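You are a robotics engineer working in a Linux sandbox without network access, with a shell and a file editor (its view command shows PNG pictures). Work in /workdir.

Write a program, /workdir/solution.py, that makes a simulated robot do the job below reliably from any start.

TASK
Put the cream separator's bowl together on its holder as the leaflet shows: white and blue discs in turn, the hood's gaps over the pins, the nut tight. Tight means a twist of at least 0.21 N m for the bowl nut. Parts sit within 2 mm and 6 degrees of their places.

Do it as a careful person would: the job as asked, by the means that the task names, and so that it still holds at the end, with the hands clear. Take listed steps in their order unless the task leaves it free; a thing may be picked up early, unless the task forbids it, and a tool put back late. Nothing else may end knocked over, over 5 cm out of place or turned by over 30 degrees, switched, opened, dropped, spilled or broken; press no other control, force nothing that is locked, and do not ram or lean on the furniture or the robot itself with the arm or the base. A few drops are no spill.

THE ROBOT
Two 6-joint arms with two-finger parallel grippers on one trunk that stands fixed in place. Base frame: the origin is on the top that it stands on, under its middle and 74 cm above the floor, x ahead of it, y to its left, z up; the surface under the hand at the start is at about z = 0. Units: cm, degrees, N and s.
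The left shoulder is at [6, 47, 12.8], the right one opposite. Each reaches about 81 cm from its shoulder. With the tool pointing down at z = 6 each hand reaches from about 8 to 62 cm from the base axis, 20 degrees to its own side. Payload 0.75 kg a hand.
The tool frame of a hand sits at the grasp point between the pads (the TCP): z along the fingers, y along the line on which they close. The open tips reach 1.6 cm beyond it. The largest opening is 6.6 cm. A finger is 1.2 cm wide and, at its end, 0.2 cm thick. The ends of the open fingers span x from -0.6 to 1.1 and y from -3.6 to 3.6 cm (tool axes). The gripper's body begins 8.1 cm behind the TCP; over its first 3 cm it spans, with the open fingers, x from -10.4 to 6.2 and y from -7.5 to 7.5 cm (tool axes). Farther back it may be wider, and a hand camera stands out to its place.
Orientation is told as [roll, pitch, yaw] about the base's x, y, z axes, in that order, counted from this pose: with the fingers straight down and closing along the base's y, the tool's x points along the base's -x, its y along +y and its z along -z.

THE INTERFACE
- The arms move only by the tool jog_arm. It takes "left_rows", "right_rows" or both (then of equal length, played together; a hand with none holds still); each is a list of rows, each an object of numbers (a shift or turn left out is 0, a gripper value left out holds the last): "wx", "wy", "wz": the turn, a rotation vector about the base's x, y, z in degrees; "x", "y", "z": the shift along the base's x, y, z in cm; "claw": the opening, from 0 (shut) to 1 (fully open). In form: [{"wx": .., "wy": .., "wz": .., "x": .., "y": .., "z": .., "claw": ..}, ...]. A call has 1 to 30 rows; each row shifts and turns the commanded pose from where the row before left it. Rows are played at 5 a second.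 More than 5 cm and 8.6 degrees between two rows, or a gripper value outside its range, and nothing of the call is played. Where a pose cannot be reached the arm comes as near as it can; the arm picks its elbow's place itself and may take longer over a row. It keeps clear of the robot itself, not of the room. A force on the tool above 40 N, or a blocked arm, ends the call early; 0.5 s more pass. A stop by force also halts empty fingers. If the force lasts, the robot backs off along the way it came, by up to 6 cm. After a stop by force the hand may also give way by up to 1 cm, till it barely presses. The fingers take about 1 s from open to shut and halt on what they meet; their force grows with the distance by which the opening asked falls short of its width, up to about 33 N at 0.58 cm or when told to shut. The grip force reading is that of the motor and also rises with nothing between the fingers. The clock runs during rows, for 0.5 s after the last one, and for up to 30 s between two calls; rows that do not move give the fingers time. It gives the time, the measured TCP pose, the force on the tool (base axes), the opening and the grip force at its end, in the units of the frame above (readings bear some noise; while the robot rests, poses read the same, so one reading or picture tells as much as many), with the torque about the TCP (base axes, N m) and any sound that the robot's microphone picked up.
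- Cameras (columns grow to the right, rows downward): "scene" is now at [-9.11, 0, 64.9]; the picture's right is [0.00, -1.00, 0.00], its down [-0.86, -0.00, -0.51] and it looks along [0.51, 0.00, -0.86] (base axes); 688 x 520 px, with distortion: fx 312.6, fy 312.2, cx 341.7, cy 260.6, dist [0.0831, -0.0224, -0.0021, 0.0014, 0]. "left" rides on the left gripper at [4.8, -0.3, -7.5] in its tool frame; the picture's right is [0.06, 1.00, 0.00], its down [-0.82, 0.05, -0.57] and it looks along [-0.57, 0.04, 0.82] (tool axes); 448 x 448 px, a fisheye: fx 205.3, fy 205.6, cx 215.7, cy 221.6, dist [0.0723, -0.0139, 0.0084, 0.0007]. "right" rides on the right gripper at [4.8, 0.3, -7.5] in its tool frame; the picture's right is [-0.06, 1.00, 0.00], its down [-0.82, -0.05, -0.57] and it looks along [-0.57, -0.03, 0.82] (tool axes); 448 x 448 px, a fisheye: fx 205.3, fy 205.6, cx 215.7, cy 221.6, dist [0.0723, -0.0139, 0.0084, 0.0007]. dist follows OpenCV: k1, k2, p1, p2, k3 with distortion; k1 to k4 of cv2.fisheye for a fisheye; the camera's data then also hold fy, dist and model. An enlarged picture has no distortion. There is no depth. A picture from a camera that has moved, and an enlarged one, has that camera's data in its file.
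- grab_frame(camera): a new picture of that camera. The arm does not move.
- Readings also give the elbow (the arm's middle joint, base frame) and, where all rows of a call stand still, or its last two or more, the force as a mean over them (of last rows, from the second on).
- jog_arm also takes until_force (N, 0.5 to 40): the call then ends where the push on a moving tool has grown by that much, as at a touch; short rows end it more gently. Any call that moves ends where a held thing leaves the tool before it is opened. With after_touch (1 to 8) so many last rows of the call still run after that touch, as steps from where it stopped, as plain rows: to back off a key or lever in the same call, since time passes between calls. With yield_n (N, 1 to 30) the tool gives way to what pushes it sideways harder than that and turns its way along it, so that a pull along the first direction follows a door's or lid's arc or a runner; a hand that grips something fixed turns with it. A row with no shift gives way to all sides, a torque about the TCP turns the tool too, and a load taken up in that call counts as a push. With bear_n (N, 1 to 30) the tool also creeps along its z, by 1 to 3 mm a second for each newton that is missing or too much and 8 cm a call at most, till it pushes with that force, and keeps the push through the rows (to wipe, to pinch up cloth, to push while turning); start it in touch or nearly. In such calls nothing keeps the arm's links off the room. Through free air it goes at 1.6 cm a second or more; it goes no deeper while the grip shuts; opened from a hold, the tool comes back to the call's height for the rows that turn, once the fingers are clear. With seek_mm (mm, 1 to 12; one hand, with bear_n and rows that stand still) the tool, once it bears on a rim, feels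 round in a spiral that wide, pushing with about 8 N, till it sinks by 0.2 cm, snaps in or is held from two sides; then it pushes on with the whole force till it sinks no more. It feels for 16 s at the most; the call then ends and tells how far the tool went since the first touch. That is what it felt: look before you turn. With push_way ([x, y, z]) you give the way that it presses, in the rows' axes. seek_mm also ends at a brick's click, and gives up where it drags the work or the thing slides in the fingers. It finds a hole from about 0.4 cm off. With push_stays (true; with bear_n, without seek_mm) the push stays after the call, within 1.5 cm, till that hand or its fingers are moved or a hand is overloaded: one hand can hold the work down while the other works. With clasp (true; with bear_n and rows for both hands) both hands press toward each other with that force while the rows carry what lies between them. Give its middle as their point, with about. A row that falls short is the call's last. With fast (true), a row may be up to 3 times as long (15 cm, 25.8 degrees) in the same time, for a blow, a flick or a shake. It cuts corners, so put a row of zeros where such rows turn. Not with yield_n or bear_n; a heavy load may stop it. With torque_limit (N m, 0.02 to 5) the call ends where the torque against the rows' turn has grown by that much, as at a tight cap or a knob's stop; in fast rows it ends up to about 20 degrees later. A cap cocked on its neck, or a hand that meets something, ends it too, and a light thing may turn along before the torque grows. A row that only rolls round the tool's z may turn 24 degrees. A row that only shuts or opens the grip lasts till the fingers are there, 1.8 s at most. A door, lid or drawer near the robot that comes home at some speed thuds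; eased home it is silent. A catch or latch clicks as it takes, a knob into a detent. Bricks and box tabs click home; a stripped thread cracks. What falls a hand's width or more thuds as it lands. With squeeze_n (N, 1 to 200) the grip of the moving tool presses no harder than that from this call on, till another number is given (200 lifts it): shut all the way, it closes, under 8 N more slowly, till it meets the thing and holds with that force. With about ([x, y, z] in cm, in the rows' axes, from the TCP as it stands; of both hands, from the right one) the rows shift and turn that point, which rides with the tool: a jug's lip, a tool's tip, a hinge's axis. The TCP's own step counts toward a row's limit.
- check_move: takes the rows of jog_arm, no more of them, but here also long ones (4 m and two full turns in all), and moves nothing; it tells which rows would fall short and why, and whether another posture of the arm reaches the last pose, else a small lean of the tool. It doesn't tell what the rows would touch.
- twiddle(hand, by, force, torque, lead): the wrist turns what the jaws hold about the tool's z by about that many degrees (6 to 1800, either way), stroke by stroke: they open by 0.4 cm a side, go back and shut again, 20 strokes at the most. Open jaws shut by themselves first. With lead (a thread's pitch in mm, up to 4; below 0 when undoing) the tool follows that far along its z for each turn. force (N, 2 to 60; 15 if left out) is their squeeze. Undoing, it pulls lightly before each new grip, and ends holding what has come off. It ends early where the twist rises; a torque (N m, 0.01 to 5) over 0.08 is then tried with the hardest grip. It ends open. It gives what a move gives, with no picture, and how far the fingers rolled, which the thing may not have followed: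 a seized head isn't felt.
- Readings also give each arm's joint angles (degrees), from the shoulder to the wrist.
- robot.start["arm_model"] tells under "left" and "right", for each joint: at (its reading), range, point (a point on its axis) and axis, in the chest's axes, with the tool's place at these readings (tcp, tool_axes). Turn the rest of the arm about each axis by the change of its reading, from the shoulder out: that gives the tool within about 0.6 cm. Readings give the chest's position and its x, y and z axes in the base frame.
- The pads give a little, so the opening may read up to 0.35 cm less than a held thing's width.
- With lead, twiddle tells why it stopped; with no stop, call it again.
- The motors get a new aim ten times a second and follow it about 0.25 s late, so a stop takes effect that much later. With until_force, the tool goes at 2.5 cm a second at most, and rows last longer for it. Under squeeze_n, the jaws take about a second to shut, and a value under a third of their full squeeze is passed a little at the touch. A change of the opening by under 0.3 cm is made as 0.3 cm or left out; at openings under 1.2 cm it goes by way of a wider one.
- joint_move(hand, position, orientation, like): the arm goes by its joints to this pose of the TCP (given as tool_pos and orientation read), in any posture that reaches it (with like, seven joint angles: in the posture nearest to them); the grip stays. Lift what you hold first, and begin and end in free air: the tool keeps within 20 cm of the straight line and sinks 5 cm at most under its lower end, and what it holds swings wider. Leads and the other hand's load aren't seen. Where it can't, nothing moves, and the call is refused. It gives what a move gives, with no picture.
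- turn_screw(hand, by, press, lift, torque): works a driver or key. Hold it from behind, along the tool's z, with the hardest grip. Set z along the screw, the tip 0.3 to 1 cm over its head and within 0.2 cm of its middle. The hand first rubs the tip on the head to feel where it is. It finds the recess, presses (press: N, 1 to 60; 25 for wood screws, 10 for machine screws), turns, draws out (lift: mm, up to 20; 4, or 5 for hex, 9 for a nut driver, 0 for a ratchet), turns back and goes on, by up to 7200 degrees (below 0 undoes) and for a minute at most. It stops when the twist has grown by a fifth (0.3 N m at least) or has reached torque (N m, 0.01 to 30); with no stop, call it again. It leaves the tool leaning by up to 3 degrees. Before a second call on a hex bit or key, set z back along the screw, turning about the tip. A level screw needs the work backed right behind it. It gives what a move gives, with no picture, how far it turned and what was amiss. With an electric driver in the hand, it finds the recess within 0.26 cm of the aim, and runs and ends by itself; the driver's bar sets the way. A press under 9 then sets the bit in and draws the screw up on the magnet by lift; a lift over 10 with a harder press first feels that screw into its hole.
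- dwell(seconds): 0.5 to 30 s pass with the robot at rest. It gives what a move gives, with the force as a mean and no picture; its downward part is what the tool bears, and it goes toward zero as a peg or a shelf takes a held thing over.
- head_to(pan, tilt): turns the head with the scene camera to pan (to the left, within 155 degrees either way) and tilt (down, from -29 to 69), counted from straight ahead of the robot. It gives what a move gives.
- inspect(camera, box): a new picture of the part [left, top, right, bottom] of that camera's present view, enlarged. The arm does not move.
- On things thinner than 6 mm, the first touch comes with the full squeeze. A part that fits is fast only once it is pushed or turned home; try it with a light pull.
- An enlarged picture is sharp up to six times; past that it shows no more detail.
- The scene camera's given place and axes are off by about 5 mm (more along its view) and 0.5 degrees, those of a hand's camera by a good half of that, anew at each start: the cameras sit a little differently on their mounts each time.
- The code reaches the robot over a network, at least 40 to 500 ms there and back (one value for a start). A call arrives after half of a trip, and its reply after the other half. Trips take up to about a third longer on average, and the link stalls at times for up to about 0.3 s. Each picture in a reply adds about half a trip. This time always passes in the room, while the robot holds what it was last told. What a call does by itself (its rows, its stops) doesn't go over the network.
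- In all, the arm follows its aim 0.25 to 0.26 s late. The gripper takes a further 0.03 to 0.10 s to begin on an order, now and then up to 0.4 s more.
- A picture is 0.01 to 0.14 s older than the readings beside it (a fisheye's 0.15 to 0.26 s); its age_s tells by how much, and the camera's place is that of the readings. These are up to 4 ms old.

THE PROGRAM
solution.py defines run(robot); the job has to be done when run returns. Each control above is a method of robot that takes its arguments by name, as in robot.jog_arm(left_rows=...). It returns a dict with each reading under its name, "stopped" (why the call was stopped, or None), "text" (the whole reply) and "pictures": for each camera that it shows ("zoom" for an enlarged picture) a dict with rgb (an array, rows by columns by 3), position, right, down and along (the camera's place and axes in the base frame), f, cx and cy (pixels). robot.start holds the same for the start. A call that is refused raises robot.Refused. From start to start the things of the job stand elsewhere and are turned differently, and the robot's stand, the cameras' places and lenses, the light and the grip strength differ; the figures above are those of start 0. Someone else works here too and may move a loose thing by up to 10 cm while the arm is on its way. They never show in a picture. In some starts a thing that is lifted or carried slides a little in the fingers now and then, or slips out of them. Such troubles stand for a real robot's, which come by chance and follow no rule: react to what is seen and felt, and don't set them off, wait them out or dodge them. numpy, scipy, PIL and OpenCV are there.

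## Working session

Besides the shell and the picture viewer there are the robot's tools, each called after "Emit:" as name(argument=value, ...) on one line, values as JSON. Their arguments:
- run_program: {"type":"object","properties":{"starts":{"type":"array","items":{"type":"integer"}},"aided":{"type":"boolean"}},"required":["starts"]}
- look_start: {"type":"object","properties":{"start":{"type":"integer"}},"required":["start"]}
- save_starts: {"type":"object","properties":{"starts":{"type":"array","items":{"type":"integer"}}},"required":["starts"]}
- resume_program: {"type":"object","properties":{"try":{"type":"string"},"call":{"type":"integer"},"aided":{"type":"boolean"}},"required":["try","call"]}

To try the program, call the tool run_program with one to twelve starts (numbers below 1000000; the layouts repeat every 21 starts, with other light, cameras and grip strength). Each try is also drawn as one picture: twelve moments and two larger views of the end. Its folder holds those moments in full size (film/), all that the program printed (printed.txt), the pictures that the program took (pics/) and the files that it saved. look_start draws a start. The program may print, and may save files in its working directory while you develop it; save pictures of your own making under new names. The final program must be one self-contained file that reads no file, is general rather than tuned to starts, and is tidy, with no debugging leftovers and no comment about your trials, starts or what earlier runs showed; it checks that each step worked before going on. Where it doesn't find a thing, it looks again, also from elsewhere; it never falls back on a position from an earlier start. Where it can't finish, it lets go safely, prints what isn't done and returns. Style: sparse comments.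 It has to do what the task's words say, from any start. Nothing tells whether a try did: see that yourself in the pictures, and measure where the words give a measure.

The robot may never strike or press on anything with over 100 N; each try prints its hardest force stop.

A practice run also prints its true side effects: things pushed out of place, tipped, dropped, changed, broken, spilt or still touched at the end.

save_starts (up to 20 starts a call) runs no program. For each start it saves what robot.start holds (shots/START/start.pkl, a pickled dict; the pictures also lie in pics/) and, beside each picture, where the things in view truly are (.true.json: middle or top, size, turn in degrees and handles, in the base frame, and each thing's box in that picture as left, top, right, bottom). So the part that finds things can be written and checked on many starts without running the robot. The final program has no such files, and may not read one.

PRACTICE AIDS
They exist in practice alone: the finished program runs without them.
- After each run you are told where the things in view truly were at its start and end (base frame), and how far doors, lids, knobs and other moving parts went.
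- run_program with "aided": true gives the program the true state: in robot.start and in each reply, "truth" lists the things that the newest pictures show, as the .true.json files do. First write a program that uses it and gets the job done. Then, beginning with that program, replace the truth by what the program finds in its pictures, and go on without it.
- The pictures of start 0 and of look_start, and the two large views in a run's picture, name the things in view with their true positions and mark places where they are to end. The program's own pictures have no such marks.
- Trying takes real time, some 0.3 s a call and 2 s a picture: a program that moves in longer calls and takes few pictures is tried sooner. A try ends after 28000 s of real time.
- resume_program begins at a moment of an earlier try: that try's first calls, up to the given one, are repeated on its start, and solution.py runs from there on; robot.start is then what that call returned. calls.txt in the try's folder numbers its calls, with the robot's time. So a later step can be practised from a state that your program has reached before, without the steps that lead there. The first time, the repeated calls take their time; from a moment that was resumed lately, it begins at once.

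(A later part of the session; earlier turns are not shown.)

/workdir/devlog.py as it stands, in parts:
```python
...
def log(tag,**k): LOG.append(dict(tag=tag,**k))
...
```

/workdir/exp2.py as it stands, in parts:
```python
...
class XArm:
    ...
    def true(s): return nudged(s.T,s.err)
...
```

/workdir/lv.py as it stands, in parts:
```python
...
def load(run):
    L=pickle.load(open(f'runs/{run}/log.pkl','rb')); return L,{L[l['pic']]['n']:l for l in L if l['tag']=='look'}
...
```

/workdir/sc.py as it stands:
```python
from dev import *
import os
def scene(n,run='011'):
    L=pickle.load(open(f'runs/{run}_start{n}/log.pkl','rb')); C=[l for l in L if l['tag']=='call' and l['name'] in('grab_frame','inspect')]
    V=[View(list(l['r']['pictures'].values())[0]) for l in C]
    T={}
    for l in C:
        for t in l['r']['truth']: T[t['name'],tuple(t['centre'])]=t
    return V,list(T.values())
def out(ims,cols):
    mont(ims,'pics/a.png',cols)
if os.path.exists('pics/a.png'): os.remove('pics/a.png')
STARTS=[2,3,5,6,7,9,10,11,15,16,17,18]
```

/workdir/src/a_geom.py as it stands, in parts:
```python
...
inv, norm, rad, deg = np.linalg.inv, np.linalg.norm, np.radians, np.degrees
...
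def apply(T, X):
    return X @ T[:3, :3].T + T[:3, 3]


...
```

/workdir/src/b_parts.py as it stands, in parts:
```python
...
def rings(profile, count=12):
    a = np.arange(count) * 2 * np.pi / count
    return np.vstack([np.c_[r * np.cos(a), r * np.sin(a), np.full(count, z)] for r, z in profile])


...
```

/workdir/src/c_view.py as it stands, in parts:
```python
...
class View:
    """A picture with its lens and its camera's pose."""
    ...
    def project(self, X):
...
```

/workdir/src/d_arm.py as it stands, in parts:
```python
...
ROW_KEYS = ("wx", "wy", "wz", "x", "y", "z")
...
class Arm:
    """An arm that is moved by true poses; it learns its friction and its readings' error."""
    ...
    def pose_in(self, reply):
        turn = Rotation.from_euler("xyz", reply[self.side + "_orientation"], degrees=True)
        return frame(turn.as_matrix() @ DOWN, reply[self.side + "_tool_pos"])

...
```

```bash
cd /workdir && ls runs shots && cat x6.py && cat lv.py && cat mont.py && cat shots/0/*scene.true.json 2>/dev/null | head -c 3000; ls shots/0 shots/0/*
```

```text
runs:
002_start1
003_start0
004_start0
005_start0
006_start4
007_start0
007_start4
008_start0
008_start4
009_start0
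009_start4
010_start0
011_start10
011_start11
011_start15
011_start16
011_start17
011_start18
011_start2
011_start3
011_start5
011_start6
011_start7
011_start9
012_start0
013_start0

shots:
0
1
10
11
12
13
14
15
16
17
18
19
2
3
4
5
6
7
8
9
def run(robot):
    robot=Spy(robot)
    try:
        for side,sg in (('right',-1),('left',1)):
            A=Arm(robot,side); T=A.T; b0=A.bearing(T[:3,3]); P=lambda b,z:frame(heading(b),(*(A.shoulder[:2]+24*np.array([np.cos(b),np.sin(b)])),z))
            A.follow(A.arc(T,P(b0,24))+A.arc(P(b0,24),P(rad(20*sg),24)))
        robot.head_to(pan=0,tilt=54)
        v=View(robot.grab_frame(camera='scene')['pictures']['scene'])
        for x0,x1 in ((-2,28),(24,58)):
            for y0,y1 in ((-68,-20),(-24,24),(20,68)):
                uv=v.project(grid([x0,x1],[y0,y1],[0,8])); box=np.clip(np.r_[uv.min(0),uv.max(0)],0,[688,520]*2)
                robot.inspect(camera='scene',box=[int(b) for b in box])
        robot.inspect(camera='scene',box=[400,20,680,230])
    finally: dump()
from dev import *
SH={'holder':HOLDER,'board':board(1),'board1':board(1),'board-1':board(-1),'white disc':DISC,'blue disc':DISC,'red top disc':TOP_DISC,'bowl base':BASE,'sealing ring':RING,'distributor cone':CONE,'bowl hood':HOOD,'bowl nut':NUT}
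def load(run):
    L=pickle.load(open(f'runs/{run}/log.pkl','rb')); return L,{L[l['pic']]['n']:l for l in L if l['tag']=='look'}
def getview(L,l):
    v=View(list(L[l['pic']]['r']['pictures'].values())[0]); v.T=l['cam'].copy(); v.hand=l['hand']
    B=[Body(SH[n],T.copy(),np.zeros(6),n,h) for n,T,h,*_ in l['bodies']]
    return v,B,Body(fingers(l['opening'])[0],np.eye(4),np.zeros(6),held=True)
def show(run,ns,cols=3,z=1.2,plain=False):
    import os
    if os.path.exists('pics/a.png'): os.remove('pics/a.png')
    L,K=load(run); ims=[]
    for n in ns:
        if n in K:
            v,B,c=getview(L,K[n]); im=draw(v,[] if plain else B,[c],z=z); t=K[n]['what']
        else:
            r=[l for l in L if l['tag']=='call' and l['n']>=n and l['r'].get('pictures')][0]; n=r['n']; im=cv2.resize(list(r['r']['pictures'].values())[0]['rgb'][...,::-1],(int(448*z),)*2); t=''
        cv2.putText(im,f'{n} {t}',(3,14),0,.5,(0,255,255)); ims.append(im)
    mont(ims,'pics/a.png',cols)
if __name__=='__main__':
    show(sys.argv[1],[int(a) for a in sys.argv[4:]],int(sys.argv[2]),abs(float(sys.argv[3])),float(sys.argv[3])<0)
import sys, cv2, numpy as np
def mont(files, out, cols=2, w=None, label=True):
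    ims=[]
    for f in files:
        im=cv2.imread(f) if isinstance(f,str) else f
        if w: im=cv2.resize(im,(w,int(im.shape[0]*w/im.shape[1])),interpolation=cv2.INTER_AREA if w<im.shape[1] else cv2.INTER_CUBIC)
        if label and isinstance(f,str): 
            im=im.copy(); cv2.putText(im,f.split('/')[-1][:-4],(3,14),0,0.5,(0,255,255),1)
        ims.append(im)
    H=max(i.shape[0] for i in ims); W=max(i.shape[1] for i in ims)
    rows=(len(ims)+cols-1)//cols
    o=np.zeros((rows*H,cols*W,3),np.uint8)
    for k,i in enumerate(ims):
        o[k//cols*H:k//cols*H+i.shape[0],k%cols*W:k%cols*W+i.shape[1]]=i
    cv2.imwrite(out,o)
if __name__=='__main__':
    mont(sys.argv[4:],sys.argv[1],int(sys.argv[2]),int(sys.argv[3]) or None)
shots/0/start.pkl

shots/0:
pics
start.pkl

shots/0/pics:
000_left.json
000_left.png
000_left.true.json
000_right.json
000_right.png
000_right.true.json
000_scene.json
000_scene.png
000_scene.true.json
```

View /workdir/start0/pics/000_scene.png

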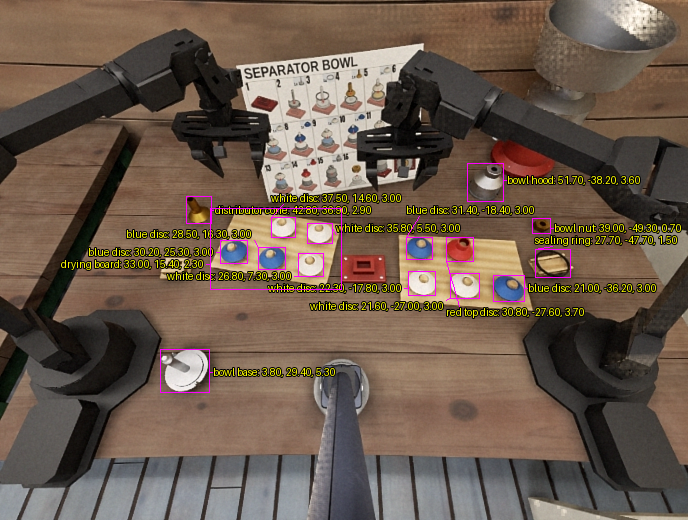

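```bash
cd /workdir && export OMP_NUM_THREADS=1 && cat > lay.py <<'EOF'
import json,glob,pickle,numpy as np,os
def truth(n):
    T={}
    for f in glob.glob(f'/workdir/shots/{n}/pics/*.true.json'):
        d=json.load(open(f)); d=d if isinstance(d,list) else d.get('things',d)
        for t in d: T[t['name'],tuple(t['centre'])]=t
    for r in glob.glob(f'/workdir/runs/0*_start{n}/log.pkl'):
        if not r.split('/')[-2].startswith('011'): continue
        L=pickle.load(open(r,'rb'))
        for l in L:
            if l['tag']=='call' and l['r'].get('truth') and l['r'].get('pictures'):
                for t in l['r']['truth']:
                    if not any(k[0]==t['name'] and np.linalg.norm(np.array(k[1])-t['centre'])<1 for k in T): T[t['name'],tuple(t['centre'])]=t
    return list(T.values())
if __name__=='__main__':
    print(truth(0)[0])
    for n in range(20):
        T=truth(n); s=f'{n:2d} '
        for k in ('bowl base','distributor cone','sealing ring','bowl hood','bowl nut'):
            t=[t for t in T if t['name']==k]
            s+=f"| {k.split()[-1]} "+(f"{t[0]['centre'][0]:.0f},{t[0]['centre'][1]:.0f} y{t[0]['yaw']:.0f} t{t[0]['tilt']:.0f} " if t else '? ')
        print(s, sum('disc' in t['name'] for t in T), sorted(set(t['name'] for t in T if 'disc' not in t['name'] and t['name'] not in ('bowl base','distributor cone','sealing ring','bowl hood','bowl nut'))))
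EOF
python3 lay.py
```

```text
{'name': 'bowl base', 'centre': [3.8, 29.4, 5.3], 'size': [8.2, 7.6, 10.6], 'yaw': 47.0, 'tilt': 0, 'foot_top_z': [0.0, 10.6]}
 0 | base 4,29 y47 t0 | cone 43,37 y-19 t0 | ring 28,-48 y-79 t0 | hood 52,-38 y53 t0 | nut 39,-49 y87 t0  10 ['drying board']
 1 | base 31,38 y-97 t0 | cone 34,-8 y27 t0 | ring 23,-57 y-117 t0 | hood 38,-56 y73 t0 | nut 46,-44 y-29 t0  10 ['drying board']
 2 | base 14,30 y121 t12 | cone 13,8 y-16 t0 | ring 28,-52 y-88 t0 | hood 41,-25 y-166 t0 | nut 43,-43 y74 t0  10 ['drying board', 'ring rest']
 3 | base 24,54 y-178 t0 | cone 41,41 y152 t12 | ring 20,-39 y-118 t0 | hood 38,-28 y-79 t11 | nut 47,-36 y-22 t0  10 ['bowl rest', 'drying board']
 4 | base 43,30 y-148 t0 | cone 46,13 y-52 t0 | ring 28,-50 y-72 t0 | hood 44,-17 y-111 t0 | nut 42,-43 y-1 t0  10 ['drying board']
 5 | base 43,46 y-8 t0 | cone 3,29 y1 t0 | ring 28,-52 y-88 t0 | hood 46,-54 y134 t0 | nut 49,-22 y-67 t0  10 ['drying board', 'ring rest']
 6 | base 38,37 y47 t0 | cone 37,14 y-114 t0 | ring 24,-54 y-96 t0 | hood 44,-32 y161 t0 | nut 3,-19 y35 t0  10 ['drying board', 'ring rest']
 7 | base 22,47 y-24 t11 | cone 43,28 y-30 t0 | ring 28,-48 y-95 t0 | hood 50,-41 y-100 t0 | nut 48,-12 y-93 t0  10 ['ring rest']
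 8 | base 41,39 y14 t0 | cone 12,24 y-148 t0 | ring 22,-50 y-85 t0 | hood 36,-6 y84 t0 | nut 40,-49 y-30 t0  10 ['drying board']
 9 | base 26,44 y-5 t0 | cone 44,14 y-88 t0 | ring 31,-55 y-60 t0 | hood 33,-12 y7 t0 | nut 11,-60 y-28 t0  10 ['drying board', 'leaflet', 'ring rest']
10 | base 17,56 y-113 t0 | cone 37,44 y-144 t12 | ring 39,-38 y-111 t0 | hood 46,-18 y-61 t0 | nut 15,-33 y153 t0  10 ['bowl rest', 'drying board']
11 | base 12,35 y-112 t22 | cone 35,32 y-25 t0 | ring 19,-56 y-105 t0 | hood 32,-60 y-77 t0 | nut 40,-54 y175 t0  10 ['drying board', 'ring rest']
12 | base 42,43 y-143 t0 | cone 37,-4 y23 t0 | ring 27,-53 y-101 t0 | hood 42,-57 y73 t0 | nut 42,-13 y57 t0  10 ['drying board']
13 | base 41,37 y-124 t0 | cone 37,15 y-137 t0 | ring 27,-57 y-115 t0 | hood 40,-59 y-24 t0 | nut 45,-31 y-1 t0  10 ['drying board']
14 | base 39,44 y162 t0 | cone 43,26 y-11 t0 | ring 22,-48 y-96 t0 | hood 47,-37 y-142 t0 | nut 37,-47 y94 t0  10 ['drying board']
15 | base 26,59 y32 t0 | cone 52,30 y74 t0 | ring 13,-32 y-100 t0 | hood 44,-34 y26 t0 | nut 16,-20 y69 t0  10 ['bowl rest']
16 | base 31,36 y-116 t0 | cone 38,10 y-82 t0 | ring 19,-56 y-68 t0 | hood 32,-48 y-94 t14 | nut 44,-36 y-89 t0  10 ['drying board', 'ring rest']
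17 | base 30,49 y35 t0 | cone 44,35 y-160 t19 | ring 25,-48 y-115 t0 | hood 50,-32 y33 t0 | nut 37,-42 y68 t0  10 ['drying board', 'ring rest']
18 | base 46,40 y-175 t0 | cone 9,23 y37 t0 | ring 29,-52 y-94 t0 | hood 51,-25 y-137 t0 | nut 35,-62 y-40 t0  10 ['drying board', 'ring rest']
19 | base 21,43 y-71 t0 | cone 38,-7 y76 t0 | ring 24,-52 y-94 t0 | hood 44,-36 y176 t0 | nut 35,-48 y-45 t0  10 ['ring rest']
```

```bash
cd /workdir && cut -c1-210 runs/009_start0/printed.txt | head -120
```

```text
doubt [0.08 0.15 0.15] [0.05 0.02 0.04]
4 14s first: seen 517 sup 0.90 jump 2.2d 0.87
[ 1.   -0.44  0.66 -0.79 -2.39  1.63]
doubt [0.08 0.12 0.13] [0.04 0.03 0.03]
9 36s first: seen 504 sup 0.89 jump 4.2d 0.81
[ 2.35 -0.03  0.13 -4.88 -1.37  2.67]
== base 11
14 55s above: seen 0 sup 0.00 jump 0.0d 0.00 | bowl base s0.76 [ 4.57 29.79  4.75] y47 t0.6 err [ 0.77  0.39 -0.55] y47.0 t0
18 60s at: seen 0 sup 0.00 jump 0.0d 0.00 | bowl base s0.76 [ 4.47 29.95  4.75] y47 t0.7 err [ 0.67  0.55 -0.55] y47.0 t0
grip 1.28 22.3 None
24 69s lifted: seen 0 sup 0.00 jump 0.0d 0.00 | bowl base s0.75 [ 4.45 30.03  8.71] y47 t0.5 err [ 0.65  0.43 -0.59] y47.0 t0
grip 1.28 21.9 [1.42 0.05 6.24]
28 78s align: seen 77 sup 0.71 jump 0.1d 0.13 | bowl base s0.74 [26.45 -5.09  8.27] y90 t0.5 err [-0.05 -0.09 -0.03] y90.0 t1
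   off [0.05 0.1  0.23] [-0.51 -0.16  0.16]
34 84s align: seen 78 sup 0.74 jump 0.0d 0.14 | bowl base s0.67 [26.65 -5.1   8.45] y90 t0.1 err [-0.05 -0.2  -0.05] y90.0 t0
   off [-0.15  0.1   0.05] [-0.04 -0.06 -0.38]
39 91s align: seen 76 sup 0.68 jump 0.1d 0.15 | bowl base s0.69 [26.38 -4.97  8.34] y90 t0.3 err [-0.02 -0.17 -0.06] y90.0 t1
   off [ 0.11 -0.03  0.16] [ 0.18 -0.21  0.01]
44 97s align: seen 77 sup 0.70 jump 0.1d 0.14 | bowl base s0.71 [26.47 -5.    8.51] y90 t0.0 err [-0.03 -0.2  -0.09] y90.0 t1
   off [ 0.03  0.   -0.01] [ 0.01 -0.05 -0.11]
   lower 1.0 miss [-0.03  0.16 -0.29] [0.6, -2.6, 6.3]
46 100s in: seen 93 sup 0.70 jump 0.0d 0.16 | bowl base s0.58 [26.52 -5.14  6.63] y91 t0.5 err [ 0.02 -0.14 -0.07] y90.0 t0
49 106s placed: seen 84 sup 0.73 jump 0.0d 0.12 | bowl base s0.69 [26.51 -5.01  6.72] y90 t0.7 err [ 0.01 -0.01  0.02] y90.0 t0
TRUE ([26.5, -5.0, 6.7], 90.0, 0)
== ring 51
53 122s above: seen 0 sup 0.00 jump 0.0d 0.00 | sealing ring s0.88 [ 28.21 -47.9    1.33] y-79 t0.4 err [ 0.51 -0.2  -0.17] y-79.0 t0
56 126s at: seen 0 sup 0.00 jump 0.0d 0.00 | sealing ring s0.67 [ 28.24 -47.82   1.38] y-79 t0.2 err [ 0.54 -0.12 -0.12] y-79.0 t0
grip 5.41 0.1 None
61 137s lifted: seen 0 sup 0.00 jump 0.0d 0.00 | sealing ring s0.78 [ 28.34 -47.79   5.58] y-79 t2.0 err [ 0.54 -0.19 -0.12] y-79.0 t0
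grip 5.41 0.0 [ 0.23 -0.01  1.57]
64 147s align: seen 293 sup 0.80 jump 0.3d 0.35 | sealing ring s0.81 [26.3  -4.78 12.54] y-26 t1.0 err [ 0.    0.12 -0.16] y-25.0 t1
   off [ 0.18 -0.2   0.66] [-0.8  -0.54  0.  ]
66 149s align: seen 283 sup 0.76 jump 0.3d 0.36 | sealing ring s0.81 [26.5  -4.96 13.24] y-26 t0.0 err [-0.    0.14 -0.16] y-25.0 t1
   off [ 0.   -0.04 -0.04] [-0.    0.04 -0.  ]
   lower 5.0 miss [ 0.05 -0.03 -0.03] [-0.6, 0.8, 2.4]
68 153s align: seen 400 sup 0.72 jump 0.3d 0.25 | sealing ring s0.82 [26.54 -5.13  5.3 ] y-25 t0.5 err [-0.06 -0.03 -0.1 ] y-25.0 t1
   off [-0.03  0.13 -0.5 ] [-0.07  0.47 -0.  ]
71 156s align: seen 401 sup 0.62 jump 0.3d 0.08 | sealing ring s0.83 [26.48 -5.06  5.01] y-26 t0.1 err [-0.02 -0.06  0.11] y-25.0 t1
   off [ 0.02  0.05 -0.21] [0.11 0.05 0.  ]
76 162s align: seen 408 sup 0.62 jump 0.3d 0.13 | sealing ring s0.77 [26.47 -4.9   4.82] y-26 t0.4 err [-0.03  0.    0.02] y-25.0 t1
   off [ 0.02 -0.1  -0.02] [-0.17 -0.33 -0.  ]
81 169s align: seen 404 sup 0.64 jump 0.2d 0.09 | sealing ring s0.80 [26.52 -5.08  4.76] y-26 t0.1 err [-0.08  0.02  0.06] y-25.0 t1
   off [-0.03  0.08  0.04] [ 0.14 -0.04  0.  ]
   lower 3.55 miss [-0.1  -0.03 -0.16] [0.9, 1.1, 2.5]
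83 171s down: seen 422 sup 0.68 jump 0.4d 0.22 | sealing ring s0.80 [26.61 -4.92  3.79] y-26 t0.3 err [ 0.01 -0.02 -0.01] y-25.0 t1
86 176s placed: seen 287 sup 0.74 jump 0.3d 0.12 | sealing ring s0.89 [26.67 -4.99  3.18] y-26 t0.3 err [ 0.07 -0.09 -0.22] y-25.0 t0
TRUE ([26.6, -4.9, 3.4], -25.0, 0)
== cone 88
90 192s above: seen 0 sup 0.00 jump 0.0d 0.00 | distributor cone s0.88 [43.24 36.61  2.64] y-19 t0.5 err [ 0.44 -0.29 -0.26] y-19.0 t0
94 197s at: seen 0 sup 0.00 jump 0.0d 0.00 | distributor cone s0.95 [43.19 36.61  2.76] y-19 t0.2 err [ 0.39 -0.29 -0.14] y-19.0 t0
grip 2.06 12.4 None
101 208s lifted: seen 0 sup 0.00 jump 0.0d 0.00 | distributor cone s0.96 [43.04 36.64  6.68] y-19 t0.4 err [ 0.44 -0.26 -0.12] y-19.0 t0
grip 2.06 12.2 [ 1.51 -0.    4.83]
104 217s align: seen 258 sup 0.74 jump 0.0d 0.10 | distributor cone s0.87 [26.22 -5.04 15.25] y-72 t0.9 err [-0.08 -0.14 -0.25] y-73.0 t1
   off [ 0.25  0.06 -0.01] [-0.57 -0.68  0.  ]
109 224s align: seen 264 sup 0.77 jump 0.0d 0.09 | distributor cone s0.89 [26.49 -4.98 15.14] y-72 t0.2 err [-0.01 -0.08 -0.26] y-73.0 t1
   off [-0.   -0.02  0.11] [-0.06 -0.18  0.  ]
114 230s align: seen 263 sup 0.77 jump 0.0d 0.10 | distributor cone s0.87 [26.42 -4.98 15.31] y-72 t0.2 err [ 0.02 -0.08 -0.19] y-73.0 t1
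   off [ 0.08 -0.02 -0.06] [ 0.07 -0.17 -0.  ]
   lower 8 miss [ 0.02 -0.03 -0.1 ] [0.2, -1.2, 2.6]
116 233s mid: seen 265 sup 0.78 jump 0.0d 0.04 | distributor cone s0.88 [26.5  -5.02 10.97] y-72 t0.3 err [ 0.   -0.12 -0.13] y-73.0 t1
   lower 3.55 miss [-0.09 -0.02 -0.03] [0.3, -0.6, 3.4]
118 236s down: seen 419 sup 0.68 jump 0.1d 0.20 | distributor cone s0.85 [26.49 -4.94  6.69] y-72 t1.5 err [-0.11 -0.04  0.09] y-72.0 t1
121 240s placed: seen 388 sup 0.72 jump 0.0d 0.29 | distributor cone s0.68 [26.53 -5.13  6.13] y-72 t0.3 err [-0.07 -0.13 -0.27] y-73.0 t0
TRUE ([26.6, -5.0, 6.4], -73.0, 0)
== discs 121
123 245s above: seen 0 sup 0.00 jump 0.0d 0.00 | white disc s1.00 [26.85  7.42  2.87] y-0 t0.2 err [ 0.05  0.12 -0.13] y-101.0 t0
126 250s at: seen 0 sup 0.00 jump 0.0d 0.00 | white disc s0.77 [26.83  7.48  2.88] y0 t0.8 err [ 0.03  0.18 -0.12] y-101.0 t0
grip 5.9 9.7 None
131 257s lifted: seen 0 sup 0.00 jump 0.0d 0.00 | white disc s0.80 [26.85  7.42  6.85] y-0 t0.5 err [ 0.05  0.12 -0.15] y-101.0 t0
grip 5.9 9.8 [0.26 0.01 1.23]
133 262s align: seen 414 sup 0.78 jump 0.1d 0.34 | white disc s0.76 [26.29 -5.04 13.73] y-6 t0.1 err [-0.21  0.06  0.13] y-107.0 t0
   off [ 0.21  0.04 -0.33] [0.01 0.13 0.  ]
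137 266s align: seen 412 sup 0.76 jump 0.1d 0.31 | white disc s0.77 [26.47 -5.03 13.35] y-6 t0.3 err [-0.23  0.07  0.05] y-107.0 t1
   off [0.03 0.03 0.05] [ 0.15 -0.2   0.  ]
   lower 4.2 miss [ 0.12  0.07 -0.15] [2.0, -1.4, 3.8]
139 270s down: seen 406 sup 0.67 jump 0.1d 0.17 | white disc s0.74 [26.44 -5.07  5.35] y-6 t2.5 err [-0.16  0.03  0.05] y-107.0 t3
142 275s placed: seen 326 sup 0.67 jump 0.2d 0.08 | white disc s0.94 [26.43 -5.05  4.67] y-6 t1.9 err [-0.07 -0.05  0.07] y-105.0 t0
TRUE ([26.5, -5.0, 4.6], -105.0, 0)
144 281s above: seen 0 sup 0.00 jump 0.0d 0.00 | blue disc s0.89 [28.69 16.4   2.73] y0 t0.4 err [ 0.19  0.1  -0.27] y-101.0 t0
147 285s at: seen 0 sup 0.00 jump 0.0d 0.00 | blue disc s0.72 [28.63 16.48  2.78] y-0 t0.6 err [ 0.13  0.18 -0.22] y-101.0 t0
grip 5.93 9.6 None
150 289s lifted: seen 0 sup 0.00 jump 0.0d 0.00 | blue disc s0.95 [28.75 16.36  6.89] y-0 t0.9 err [ 0.15  0.16 -0.31] y-101.0 t0
grip 5.93 10.6 [0.25 0.02 1.17]
152 295s align: seen 321 sup 0.73 jump 0.1d 0.09 | blue disc s0.80 [26.25 -5.36 13.28] y-15 t0.6 err [-0.05 -0.16 -0.22] y-116.0 t1
   off [0.24 0.36 0.12] [ 0.23 -0.55 -0.  ]
155 298s align: seen 316 sup 0.72 jump 0.1d 0.07 | blue disc s0.85 [26.56 -4.92 13.4 ] y-15 t0.1 err [-0.04 -0.12 -0.2 ] y-116.0 t1
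   off [-0.06 -0.08 -0.  ] [-0.08  0.02 -0.  ]
   lower 4.533 miss [ 0.08  0.02 -0.02] [0.0, -0.9, 4.0]
157 302s down: seen 385 sup 0.67 jump 0.2d 0.16 | blue disc s0.81 [26.44 -5.03  5.74] y-15 t1.6 err [-0.06 -0.03  0.04] y-116.0 t1
160 307s placed: seen 324 sup 0.72 jump 0.3d 0.05 | blue disc s0.82 [26.41 -4.85  5.27] y-15 t1.9 err [-0.09  0.15  0.37] y-116.0 t0
TRUE ([26.5, -5.0, 4.9], -116.0, 0)
162 312s above: seen 0 sup 0.00 jump 0.0d 0.00 | white disc s0.99 [35.85  5.49  2.93] y0 t0.3 err [ 0.05 -0.01 -0.07] y-101.0 t0
165 316s at: seen 0 sup 0.00 jump 0.0d 0.00 | white disc s0.77 [35.82  5.51  2.92] y0 t0.8 err [ 0.02  0.01 -0.08] y-101.0 t0
grip 5.93 9.4 None
170 323s lifted: seen 0 sup 0.00 jump 0.0d 0.00 | white disc s0.81 [35.78  5.48  7.  ] y0 t0.6 err [-0.02 -0.02 -0.2 ] y-100.0 t0
grip 5.93 10.1 [0.2  0.03 1.23]
172 328s align: seen 332 sup 0.71 jump 0.1d 0.12 | white disc s0.79 [26.38 -5.18 13.38] y-14 t0.5 err [-0.02 -0.08 -0.12] y-115.0 t1
   off [0.12 0.18 0.02] [-0.35 -0.33 -0.  ]
177 334s align: seen 334 sup 0.72 jump 0.1d 0.12 | white disc s0.77 [26.51 -5.07 13.54] y-15 t0.5 err [-0.09 -0.07 -0.16] y-115.0 t1
   off [-0.01  0.07 -0.14] [ 0.4   0.34 -0.  ]
181 339s align: seen 328 sup 0.70 jump 0.1d 0.13 | white disc s0.76 [26.48 -5.02 13.41] y-15 t0.3 err [-0.02 -0.12 -0.19] y-115.0 t1
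   off [ 0.02  0.02 -0.  ] [ 0.19 -0.29 -0.  ]
   lower 4.866 miss [-0.   -0.04  0.1 ] [0.6, -0.6, 2.4]
185 347s placed: seen 314 sup 0.70 jump 0.1d 0.06 | white disc s0.86 [26.49 -4.86  5.44] y-15 t0.3 err [-0.11  0.04  0.14] y-115.0 t0
TRUE ([26.6, -4.9, 5.3], -115.0, 0)
187 354s above: seen 0 sup 0.00 jump 0.0d 0.00 | blue disc s0.88 [30.49 25.44  2.72] y0 t0.2 err [ 0.29  0.14 -0.28] y-101.0 t0
190 358s at: seen 0 sup 0.00 jump 0.0d 0.00 | blue disc s0.83 [30.4  25.44  2.8 ] y0 t0.4 err [ 0.2   0.14 -0.2 ] y-101.0 t0
grip 5.87 9.9 None
193 362s lifted: seen 0 sup 0.00 jump 0.0d 0.00 | blue disc s0.87 [30.46 25.4   6.95] y0 t1.1 err [ 0.26  0.1  -0.35] y-100.0 t0
grip 5.87 9.7 [0.15 0.02 1.11]
195 369s align: seen 319 sup 0.71 jump 0.1d 0.13 | blue disc s0.76 [26.45 -5.1  13.22] y-27 t0.2 err [-0.15 -0.1  -0.18] y-127.0 t1
   off [0.05 0.1  0.18] [-0.21  0.04  0.  ]
200 376s align: seen 306 sup 0.70 jump 0.1d 0.12 | blue disc s0.77 [26.52 -4.98 13.28] y-27 t0.4 err [-0.08 -0.18 -0.22] y-127.0 t1
   off [-0.02 -0.02  0.11] [-0.44  0.04 -0.  ]
205 382s align: seen 317 sup 0.74 jump 0.1d 0.12 | blue disc s0.80 [26.48 -5.08 13.38] y-27 t0.5 err [-0.12 -0.18 -0.22] y-127.0 t1
   off [0.01 0.08 0.02] [ 0.3  -0.39 -0.  ]
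   lower 5.199 miss [-0.07 -0.01 -0.19] [0.9, -1.4, 2.4]
209 389s placed: seen 285 sup 0.71 jump 0.1d 0.10 | blue disc s0.74 [26.38 -4.72  5.87] y-27 t3.7 err [-0.22  0.28  0.27] y-125.0 t0
TRUE ([26.6, -5.0, 5.6], -125.0, 0)
```

```bash
cd /workdir && export OMP_NUM_THREADS=1 && cat > t13.py <<'EOF'
from sc import *
L=pickle.load(open('runs/011_start7/log.pkl','rb'))
class R: start=L[0]['r']
C=[l for l in L if l['tag']=='call']
print([c['name'] for c in C])
v=View(R.start['pictures']['scene'])
def balls(w):
    B=[]
    for s in (1,-1):
        B+=[(.25,s*(w/2+.1),1.2,.5),(.2,s*(w/2+.4),0,.9),(0,s*(w/2+.8),-1.5,1.4),(-.2,s*(w/2+1.3),-3.4,2.1),(0,s*(w/2+1.5),-6,2.5)]
    B+=[(x,y,-9.7,2.2) for x in (-1.5,1.5) for y in (-5.5,-2,2,5.5)]+[(4.8,0,-8.8,2.3),(4.5,0,-12.5,2.5),(-5,0,-10.6,2.8),(-8,0,-10.6,2.6),(0,0,-14,4),(0,0,-20,4.5)]
    return np.array(B)
ims=[]
hd=[c for c in C if c['name']=='head_to'][0]['r']
for pic,rep in ((R.start['pictures']['scene'],R.start),([c for c in C if c['name']=='grab_frame'][0]['r']['pictures']['scene'],hd)):
    v=View(pic); z=2.2; im=cv2.resize((255*(v.rgb[...,::-1]/255.)**.5).astype(np.uint8),None,fx=z,fy=z,interpolation=cv2.INTER_CUBIC)
    for side in ('right',):
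        A=Arm(R,side); T=A.pose_in(rep)
        for *p,r in balls(6.6):
            P=apply(T,np.array(p)); u=v.project(P); rr=r*v.f[0]/((P-v.T[:3,3])@v.T[:3,2])
            cv2.circle(im,tuple(((u+.5)*z).astype(int)),int(rr*z),(0,255,0),1,cv2.LINE_AA)
        for r,h in ((11,0),(7,5),(6,16)):
            for u in v.project(rings([(r,h)],40)+[6,-47,0]): cv2.circle(im,tuple(((u+.5)*z).astype(int)),1,(0,255,255),-1)
    ims.append(im[:1100,700:])
out(ims,2)
EOF
python3 t13.py
```

```text
['jog_arm', 'jog_arm', 'head_to', 'grab_frame', 'inspect', 'inspect', 'inspect', 'inspect', 'inspect', 'inspect', 'inspect']
```

View /workdir/pics/a.png

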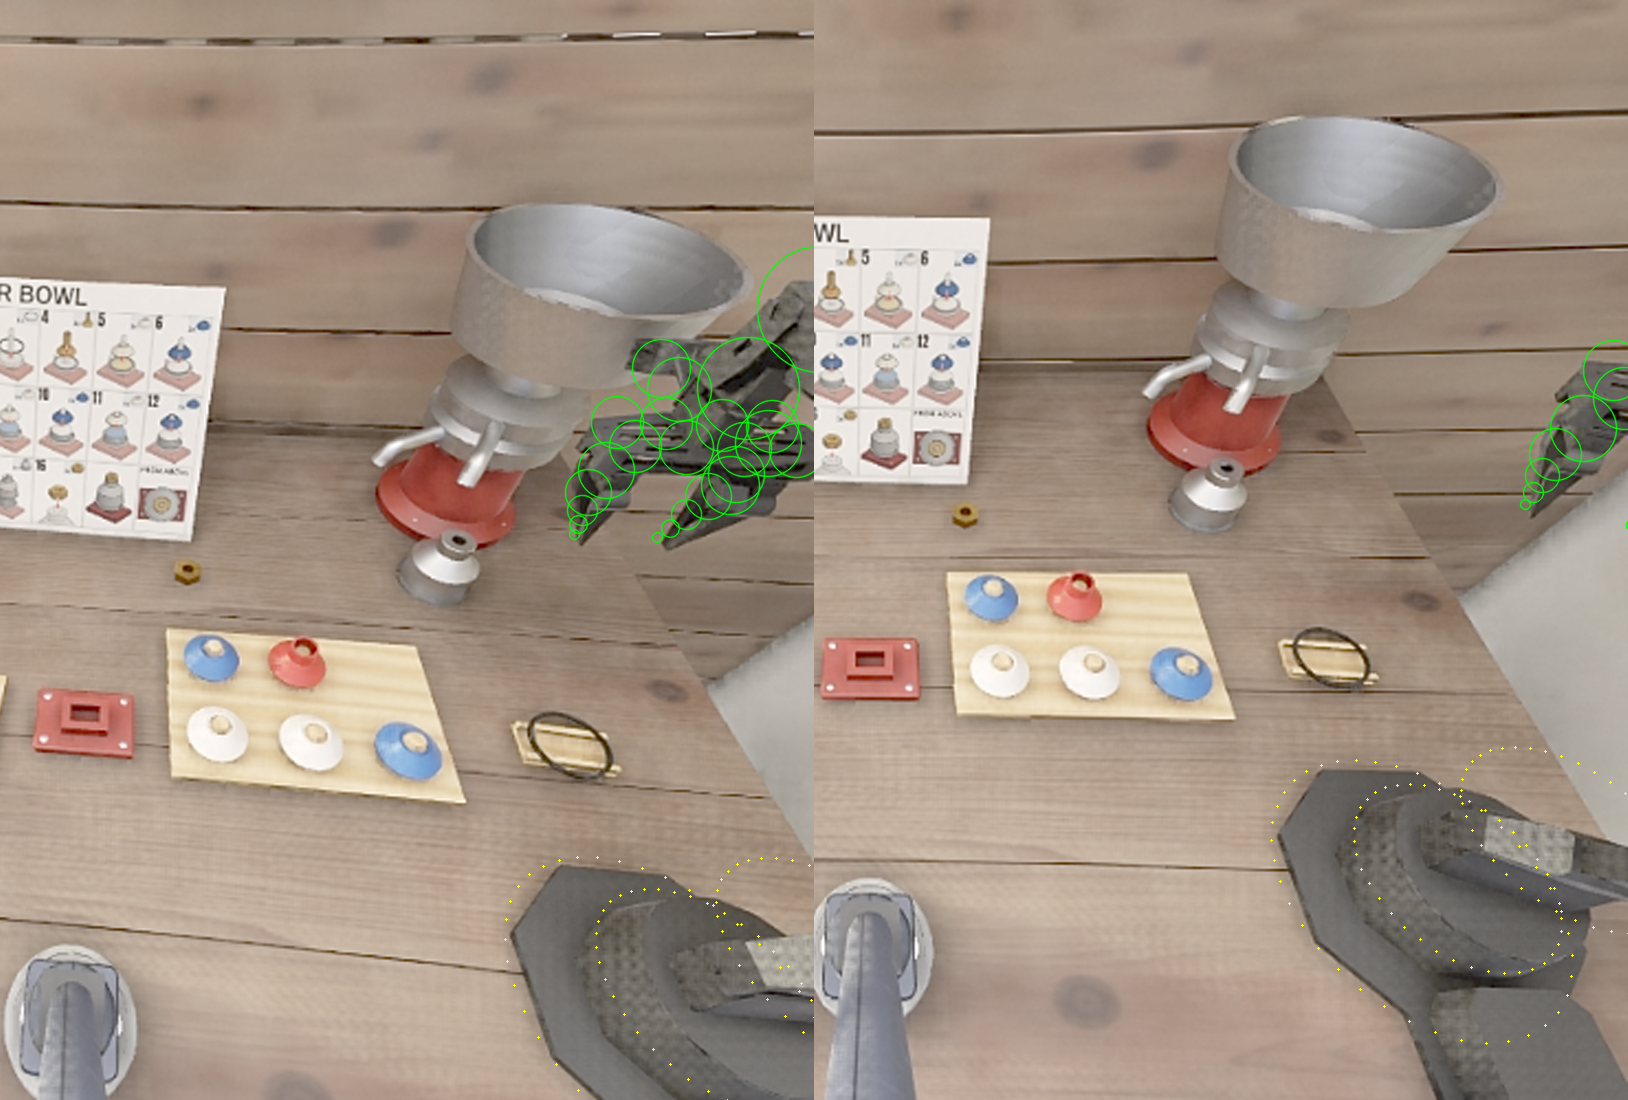

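```bash
cd /workdir && export OMP_NUM_THREADS=1 && tail -62 runs/013_start0/printed.txt | cut -c1-230; cat > t14.py <<'EOF'
from dev import *
L=pickle.load(open('runs/013_start0/log.pkl','rb')); C=[l for l in L if l['tag']=='call']
k=[i for i,c in enumerate(C) if c['r'].get('stopped')]
print(k)
for i in k[-1:]:
    for c in C[i-2:i+8]:
        r=c['r']
        if c['name']=='jog_arm':
            rows=c['k']['right_rows']; print(c['n'],len(rows),np.array([sum(x.get(a,0) for x in rows) for a in ROW_KEYS]),r['right_tool_pos'],r['right_wrist_force'],r['right_wrist_torque'],r['right_opening'],r['right_joint angles'][-1],r['stopped'])
    print(C[i]['r']['text'])
EOF
python3 t14.py
```

```text
484 872s regrip: seen 253 sup 0.76 jump 0.1d 0.52 | bowl nut s0.97 [26.42 -4.9  12.07] y2 t0.5 err [-0.08  0.1   0.07] y122.0 t0
      off [-0.01  0.06 -0.49] [-0.57  0.12  0.85]
487 875s regrip: seen 261 sup 0.80 jump 0.2d 0.51 | bowl nut s0.97 [26.44 -4.86 12.08] y2 t0.4 err [-0.06  0.14  0.08] y122.0 t0
      off [ 0.03  0.01 -0.04] [0.1  0.02 0.05]
   shut 2.99 [-0.13, -0.08, -0.05] [26.37, -5.68, 13.88]
   roll 300 -> 299.8 q 149.5 t 887.1 None [26.38, -6.0, 13.83] [-4.3, -8.1, -0.4] [0.15, -0.03, 0.11] 2.98 12.6 []
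      nut ([26.5, -5.3, 12.0], -178.0, 1) hood ([26.5, -5.2, 7.3], 87.0, 1)
   roll -300 -> -299.0 q -149.4 t 892.3 None [26.35, -5.91, 14.19] [-3.1, -6.7, -0.9] [0.09, 0.03, -0.07] 4.57 0.1 []
494 892s regrip: seen 254 sup 0.85 jump 0.1d 0.51 | bowl nut s0.98 [26.44 -4.94 11.87] y2 t0.4 err [-0.06  0.06 -0.03] y-177.0 t0
      off [-0.    0.22 -0.47] [-0.12  0.2   1.25]
500 899s regrip: seen 260 sup 0.82 jump 0.2d 0.48 | bowl nut s0.98 [26.44 -4.9  11.88] y2 t0.4 err [-0.06  0.1  -0.02] y-177.0 t0
      off [0.08 0.13 0.07] [ 0.12 -0.08  0.31]
503 903s regrip: seen 260 sup 0.81 jump 0.1d 0.50 | bowl nut s0.99 [26.44 -4.88 11.9 ] y2 t0.4 err [-0.06  0.12 -0.  ] y-177.0 t0
      off [ 0.01 -0.05  0.02] [-0.03  0.07 -0.01]
   shut 2.99 [0.07, 0.13, 0.05] [26.45, -5.58, 13.75]
   roll 300 -> 299.9 q 149.0 t 914.2 None [26.46, -5.82, 13.68] [-4.3, -7.9, -0.3] [0.08, 0.02, 0.09] 2.99 12.6 []
      nut ([26.5, -5.2, 11.9], -117.0, 1) hood ([26.5, -5.2, 7.3], 87.0, 1)
   roll -300 -> -299.9 q -150.7 t 919.7 None [26.37, -5.64, 14.13] [-3.7, -4.6, -1.4] [-0.04, 0.09, -0.11] 4.59 0.1 []
510 920s regrip: seen 257 sup 0.84 jump 0.1d 0.54 | bowl nut s0.98 [26.41 -4.96 11.75] y3 t0.5 err [-0.09  0.04 -0.05] y-117.0 t0
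      off [ 0.   -0.14 -0.54] [-0.61  0.14  0.49]
516 927s regrip: seen 262 sup 0.85 jump 0.2d 0.48 | bowl nut s0.98 [26.43 -4.9  11.75] y3 t0.4 err [-0.07  0.1  -0.05] y-117.0 t0
      off [0.07 0.11 0.03] [-0.04 -0.2   0.45]
521 933s regrip: seen 260 sup 0.80 jump 0.2d 0.51 | bowl nut s0.97 [26.45 -4.88 11.78] y3 t0.5 err [-0.05  0.12 -0.02] y-117.0 t0
      off [ 0.06  0.03 -0.23] [-0.04  0.05 -0.26]
   shut 2.99 [0.07, -0.11, -0.04] [26.39, -5.72, 13.52]
   roll 300 -> 300.0 q 148.2 t 950.3 None [26.48, -5.92, 13.44] [-1.6, -4.3, 0.1] [-0.02, 0.01, 0.14] 2.99 12.1 []
      nut ([26.5, -5.2, 11.7], -57.0, 1) hood ([26.5, -5.2, 7.3], 87.0, 1)
   roll -300 -> -299.2 q -150.9 t 955.6 None [26.35, -5.73, 13.81] [-2.7, -5.1, -0.6] [0.01, 0.01, -0.08] 4.59 0.0 []
532 956s regrip: seen 255 sup 0.85 jump 0.1d 0.49 | bowl nut s0.98 [26.43 -4.93 11.64] y3 t0.4 err [-0.07  0.07 -0.06] y-56.0 t0
      off [ 0.03  0.07 -0.31] [-0.15 -0.2   0.85]
537 961s regrip: seen 261 sup 0.83 jump 0.1d 0.49 | bowl nut s0.98 [26.44 -4.89 11.61] y3 t0.4 err [-0.06  0.11 -0.09] y-56.0 t0
      off [0.02 0.04 0.01] [ 0.28 -0.14  0.06]
   shut 2.99 [-0.02, 0.1, -0.01] [26.39, -5.67, 13.47]
   roll 300 -> 299.7 q 147.9 t 972.0 None [26.53, -5.94, 13.41] [-3.8, -8.6, 0.0] [0.11, -0.2, 0.13] 2.98 15.8 []
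      nut ([26.6, -5.2, 11.6], 4.0, 1) hood ([26.6, -5.2, 7.3], 87.0, 1)
   roll -300 -> -299.2 q -150.7 t 977.2 None [26.42, -5.85, 13.82] [-4.1, -7.6, -2.2] [0.1, 0.0, -0.05] 4.57 0.0 []
544 977s regrip: seen 256 sup 0.82 jump 0.1d 0.52 | bowl nut s0.98 [26.43 -4.94 11.49] y4 t0.4 err [-0.07  0.06 -0.01] y4.0 t0
      off [-0.04  0.15 -0.47] [-0.17 -0.01  1.58]
547 980s regrip: seen 262 sup 0.84 jump 0.1d 0.53 | bowl nut s0.96 [26.44 -4.89 11.5 ] y4 t0.4 err [-0.06  0.11  0.  ] y4.0 t0
      off [-0.04  0.01  0.02] [-0.39  0.24  0.76]
   shut 2.99 [-0.08, 0.16, 0.0] [26.4, -5.65, 13.31]
   roll 300 -> 237.6 q 85.5 t 990.4 stopped in row 21 (right hand): the torque grew by the amount asked; the commanded pose is now the measured one [26.41, -5.76, 13.22] [0.4, 1.2, -0.1] [-0.12, -0.02, -0.14] 2.99 12.6 []
      nut ([26.4, -5.0, 11.5], 127.0, 0) hood ([26.5, -5.1, 7.2], 89.0, 0)
   roll -120 -> -120.1 q -34.7 t 994.3 None [26.3, -5.88, 13.41] [-4.9, -8.9, -1.9] [0.09, -0.01, -0.08] 4.61 0.0 []
554 994s regrip: seen 250 sup 0.87 jump 0.2d 0.48 | bowl nut s0.96 [26.41 -4.87 11.37] y67 t0.3 err [ 0.01  0.13 -0.03] y127.0 t0
      off [ 0.03  0.35 -0.14] [ 0.28 -1.34  1.04]
560 1001s regrip: seen 253 sup 0.87 jump 0.2d 0.53 | bowl nut s0.92 [26.43 -4.83 11.26] y67 t0.4 err [ 0.03  0.17 -0.14] y127.0 t0
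      off [-0.01 -0.11 -0.27] [-0.17  0.03  0.65]
564 1006s regrip: seen 273 sup 0.89 jump 0.3d 0.52 | bowl nut s0.90 [26.45 -4.89 11.3 ] y67 t0.5 err [ 0.05  0.11 -0.1 ] y127.0 t0
      off [-0.01 -0.02  0.03] [-0.03 -0.31 -0.06]
   shut 2.94 [0.0, 0.07, 0.05] [26.44, -5.53, 13.21]
   roll 4 -> 2.8 q -32.7 t 1010.7 None [26.47, -5.55, 13.18] [1.2, -1.1, 0.6] [-0.03, -0.16, 0.41] 2.94 32.9 []
   roll 4 -> 3.8 q -28.9 t 1012.3 None [26.47, -5.54, 13.17] [4.4, 6.2, 3.2] [-0.31, -0.15, 0.56] 2.94 33.0 []
   roll 4 -> 3.8 q -25.0 t 1013.9 None [26.47, -5.54, 13.17] [2.2, 1.8, 1.0] [-0.08, -0.09, 0.61] 2.94 33.3 []
   roll 4 -> 3.5 q -21.5 t 1015.5 None [26.47, -5.51, 13.17] [3.6, 5.8, 2.8] [-0.24, -0.12, 0.89] 2.96 33.1 []
   roll 4 -> 4.1 q -17.4 t 1017.1 None [26.5, -5.49, 13.2] [2.8, 1.1, -0.2] [0.07, -0.03, 0.88] 2.99 33.0 []
      nut ([26.5, -5.0, 11.4], 112.0, 0) hood ([26.5, -5.1, 7.2], 86.0, 0)
   roll 4 -> 3.9 q -13.6 t 1019.1 None [26.52, -5.45, 13.19] [4.5, 5.1, -0.4] [-0.03, 0.04, 0.9] 3.03 32.3 []
   roll 4 -> 3.8 q -9.8 t 1020.7 None [26.56, -5.37, 13.18] [6.5, 7.8, 1.3] [-0.17, 0.02, 0.99] 3.11 33.7 []
   roll 4 -> 3.6 q -6.3 t 1022.3 None [26.57, -5.36, 13.18] [4.8, 6.4, 0.9] [-0.13, -0.15, 1.13] 3.13 33.4 []
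   roll 4 -> 3.9 q -2.4 t 1023.9 None [26.59, -5.36, 13.19] [5.8, 8.7, 2.3] [-0.12, -0.07, 1.34] 3.16 33.0 []
579 1028s end: seen 295 sup 0.75 jump 0.2d 0.49
[549]
548 1 [ 0.95 -0.41 -0.63  0.2  -0.01  0.74] [26.38, -5.73, 13.3] [1.1, 2.1, 1.1] [-0.12, -0.03, 0.03] 4.57 -152.1 None
549 2 [0. 0. 0. 0. 0. 0.] [26.4, -5.65, 13.31] [2.7, 4.4, 0.6] [-0.08, 0.16, 0.0] 2.99 -152.1 None
550 25 [ -18.23   18.67 -298.86    0.      0.      0.  ] [26.41, -5.76, 13.22] [0.4, 1.2, -0.1] [-0.12, -0.02, -0.14] 2.99 85.6 stopped in row 21 (right hand): the torque grew by the amount asked; the commanded pose is now the measured one
552 2 [0. 0. 0. 0. 0. 0.] [26.46, -5.77, 13.21] [-0.1, 1.8, 0.5] [-0.08, -0.02, -0.08] 4.61 85.4 None
553 5 [  8.01  -4.13 119.66   0.     0.     0.  ] [26.3, -5.88, 13.41] [-4.9, -8.9, -1.9] [0.09, -0.01, -0.08] 4.61 -34.7 None
556 3 [ 0.22  0.33  0.91 -0.4   0.4  -0.38] [26.23, -5.63, 13.05] [-2.5, -6.9, -0.5] [-0.09, 0.04, -0.06] 4.61 -35.9 None
557 3 [ 1.23 -1.82 -0.59  0.07  0.07  1.24] [26.27, -5.45, 13.14] [0.8, -0.1, -2.9] [-0.06, 0.11, 0.08] 4.61 -35.4 None
t: 990.4
left_tool_pos: [27.92, 55.3, 24.44]
left_orientation: [-0.6, 1.7, 19.4]
left_wrist_force: [0.0, 0.1, 0.5]
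left_wrist_torque: [-0.01, 0.03, 0.01]
left_opening: 6.6
left_finger_force: 0.0
left_joint angles: [-21.2, -22.4, 0.0, 109.3, 0.5, 94.8, -1.8]
left_elbow: [0.49, 44.91, 42.8]
right_tool_pos: [26.41, -5.76, 13.22]
right_orientation: [0.2, 4.3, -24.6]
right_wrist_force: [0.4, 1.2, -0.1]
right_wrist_torque: [-0.12, -0.02, -0.14]
right_opening: 2.99
right_finger_force: 12.6
right_joint angles: [61.8, 21.5, 0.0, 78.9, 4.4, 79.7, 85.6]
right_elbow: [13.77, -32.39, 38.49]
right joints allow a turn about the tool's z of: [90.0, -260.0]
chest position: [0.02, 0.0, 12.79]
chest axes: [[1.0, 0.0, 0.0], [0.0, 1.0, 0.0], [0.0, 0.0, 1.0]]
head pan, tilt: [0.0, 59.6]
stopped in row 21 (right hand): the torque grew by the amount asked; the commanded pose is now the measured one
```

```bash
cd /workdir && cat t11.py
```

```text
from sc import *
ims=[]
for k,n in (('base',6),('base',11),('base',16),('hood',2),('hood',5),('hood',15),('ring',15),('ring',3)):
    V,T=scene(n); t=[t for t in T if k in t['name']][0]
    F=find(V[1:7],KINDS[k],1.3*(k=='ring'),(0,11,22) if k!='ring' else (0,),2); b=min(F,key=lambda b:norm(b.p[:2]-t['centre'][:2])); v=b.view; B=[b]
    if k=='ring':
        r=Body(RING_REST,upright([*b.p[:2],0]),spread(0,3,.2,0)); print(turn_body(v,r,[],rad(np.arange(0,180,2.))),deg(yaw_of(r.T)),t['yaw']); B=[r]
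    ims.append(draw(v,B,z=3,crop=(b.p+UP*2,170)))
out(ims,4)
```

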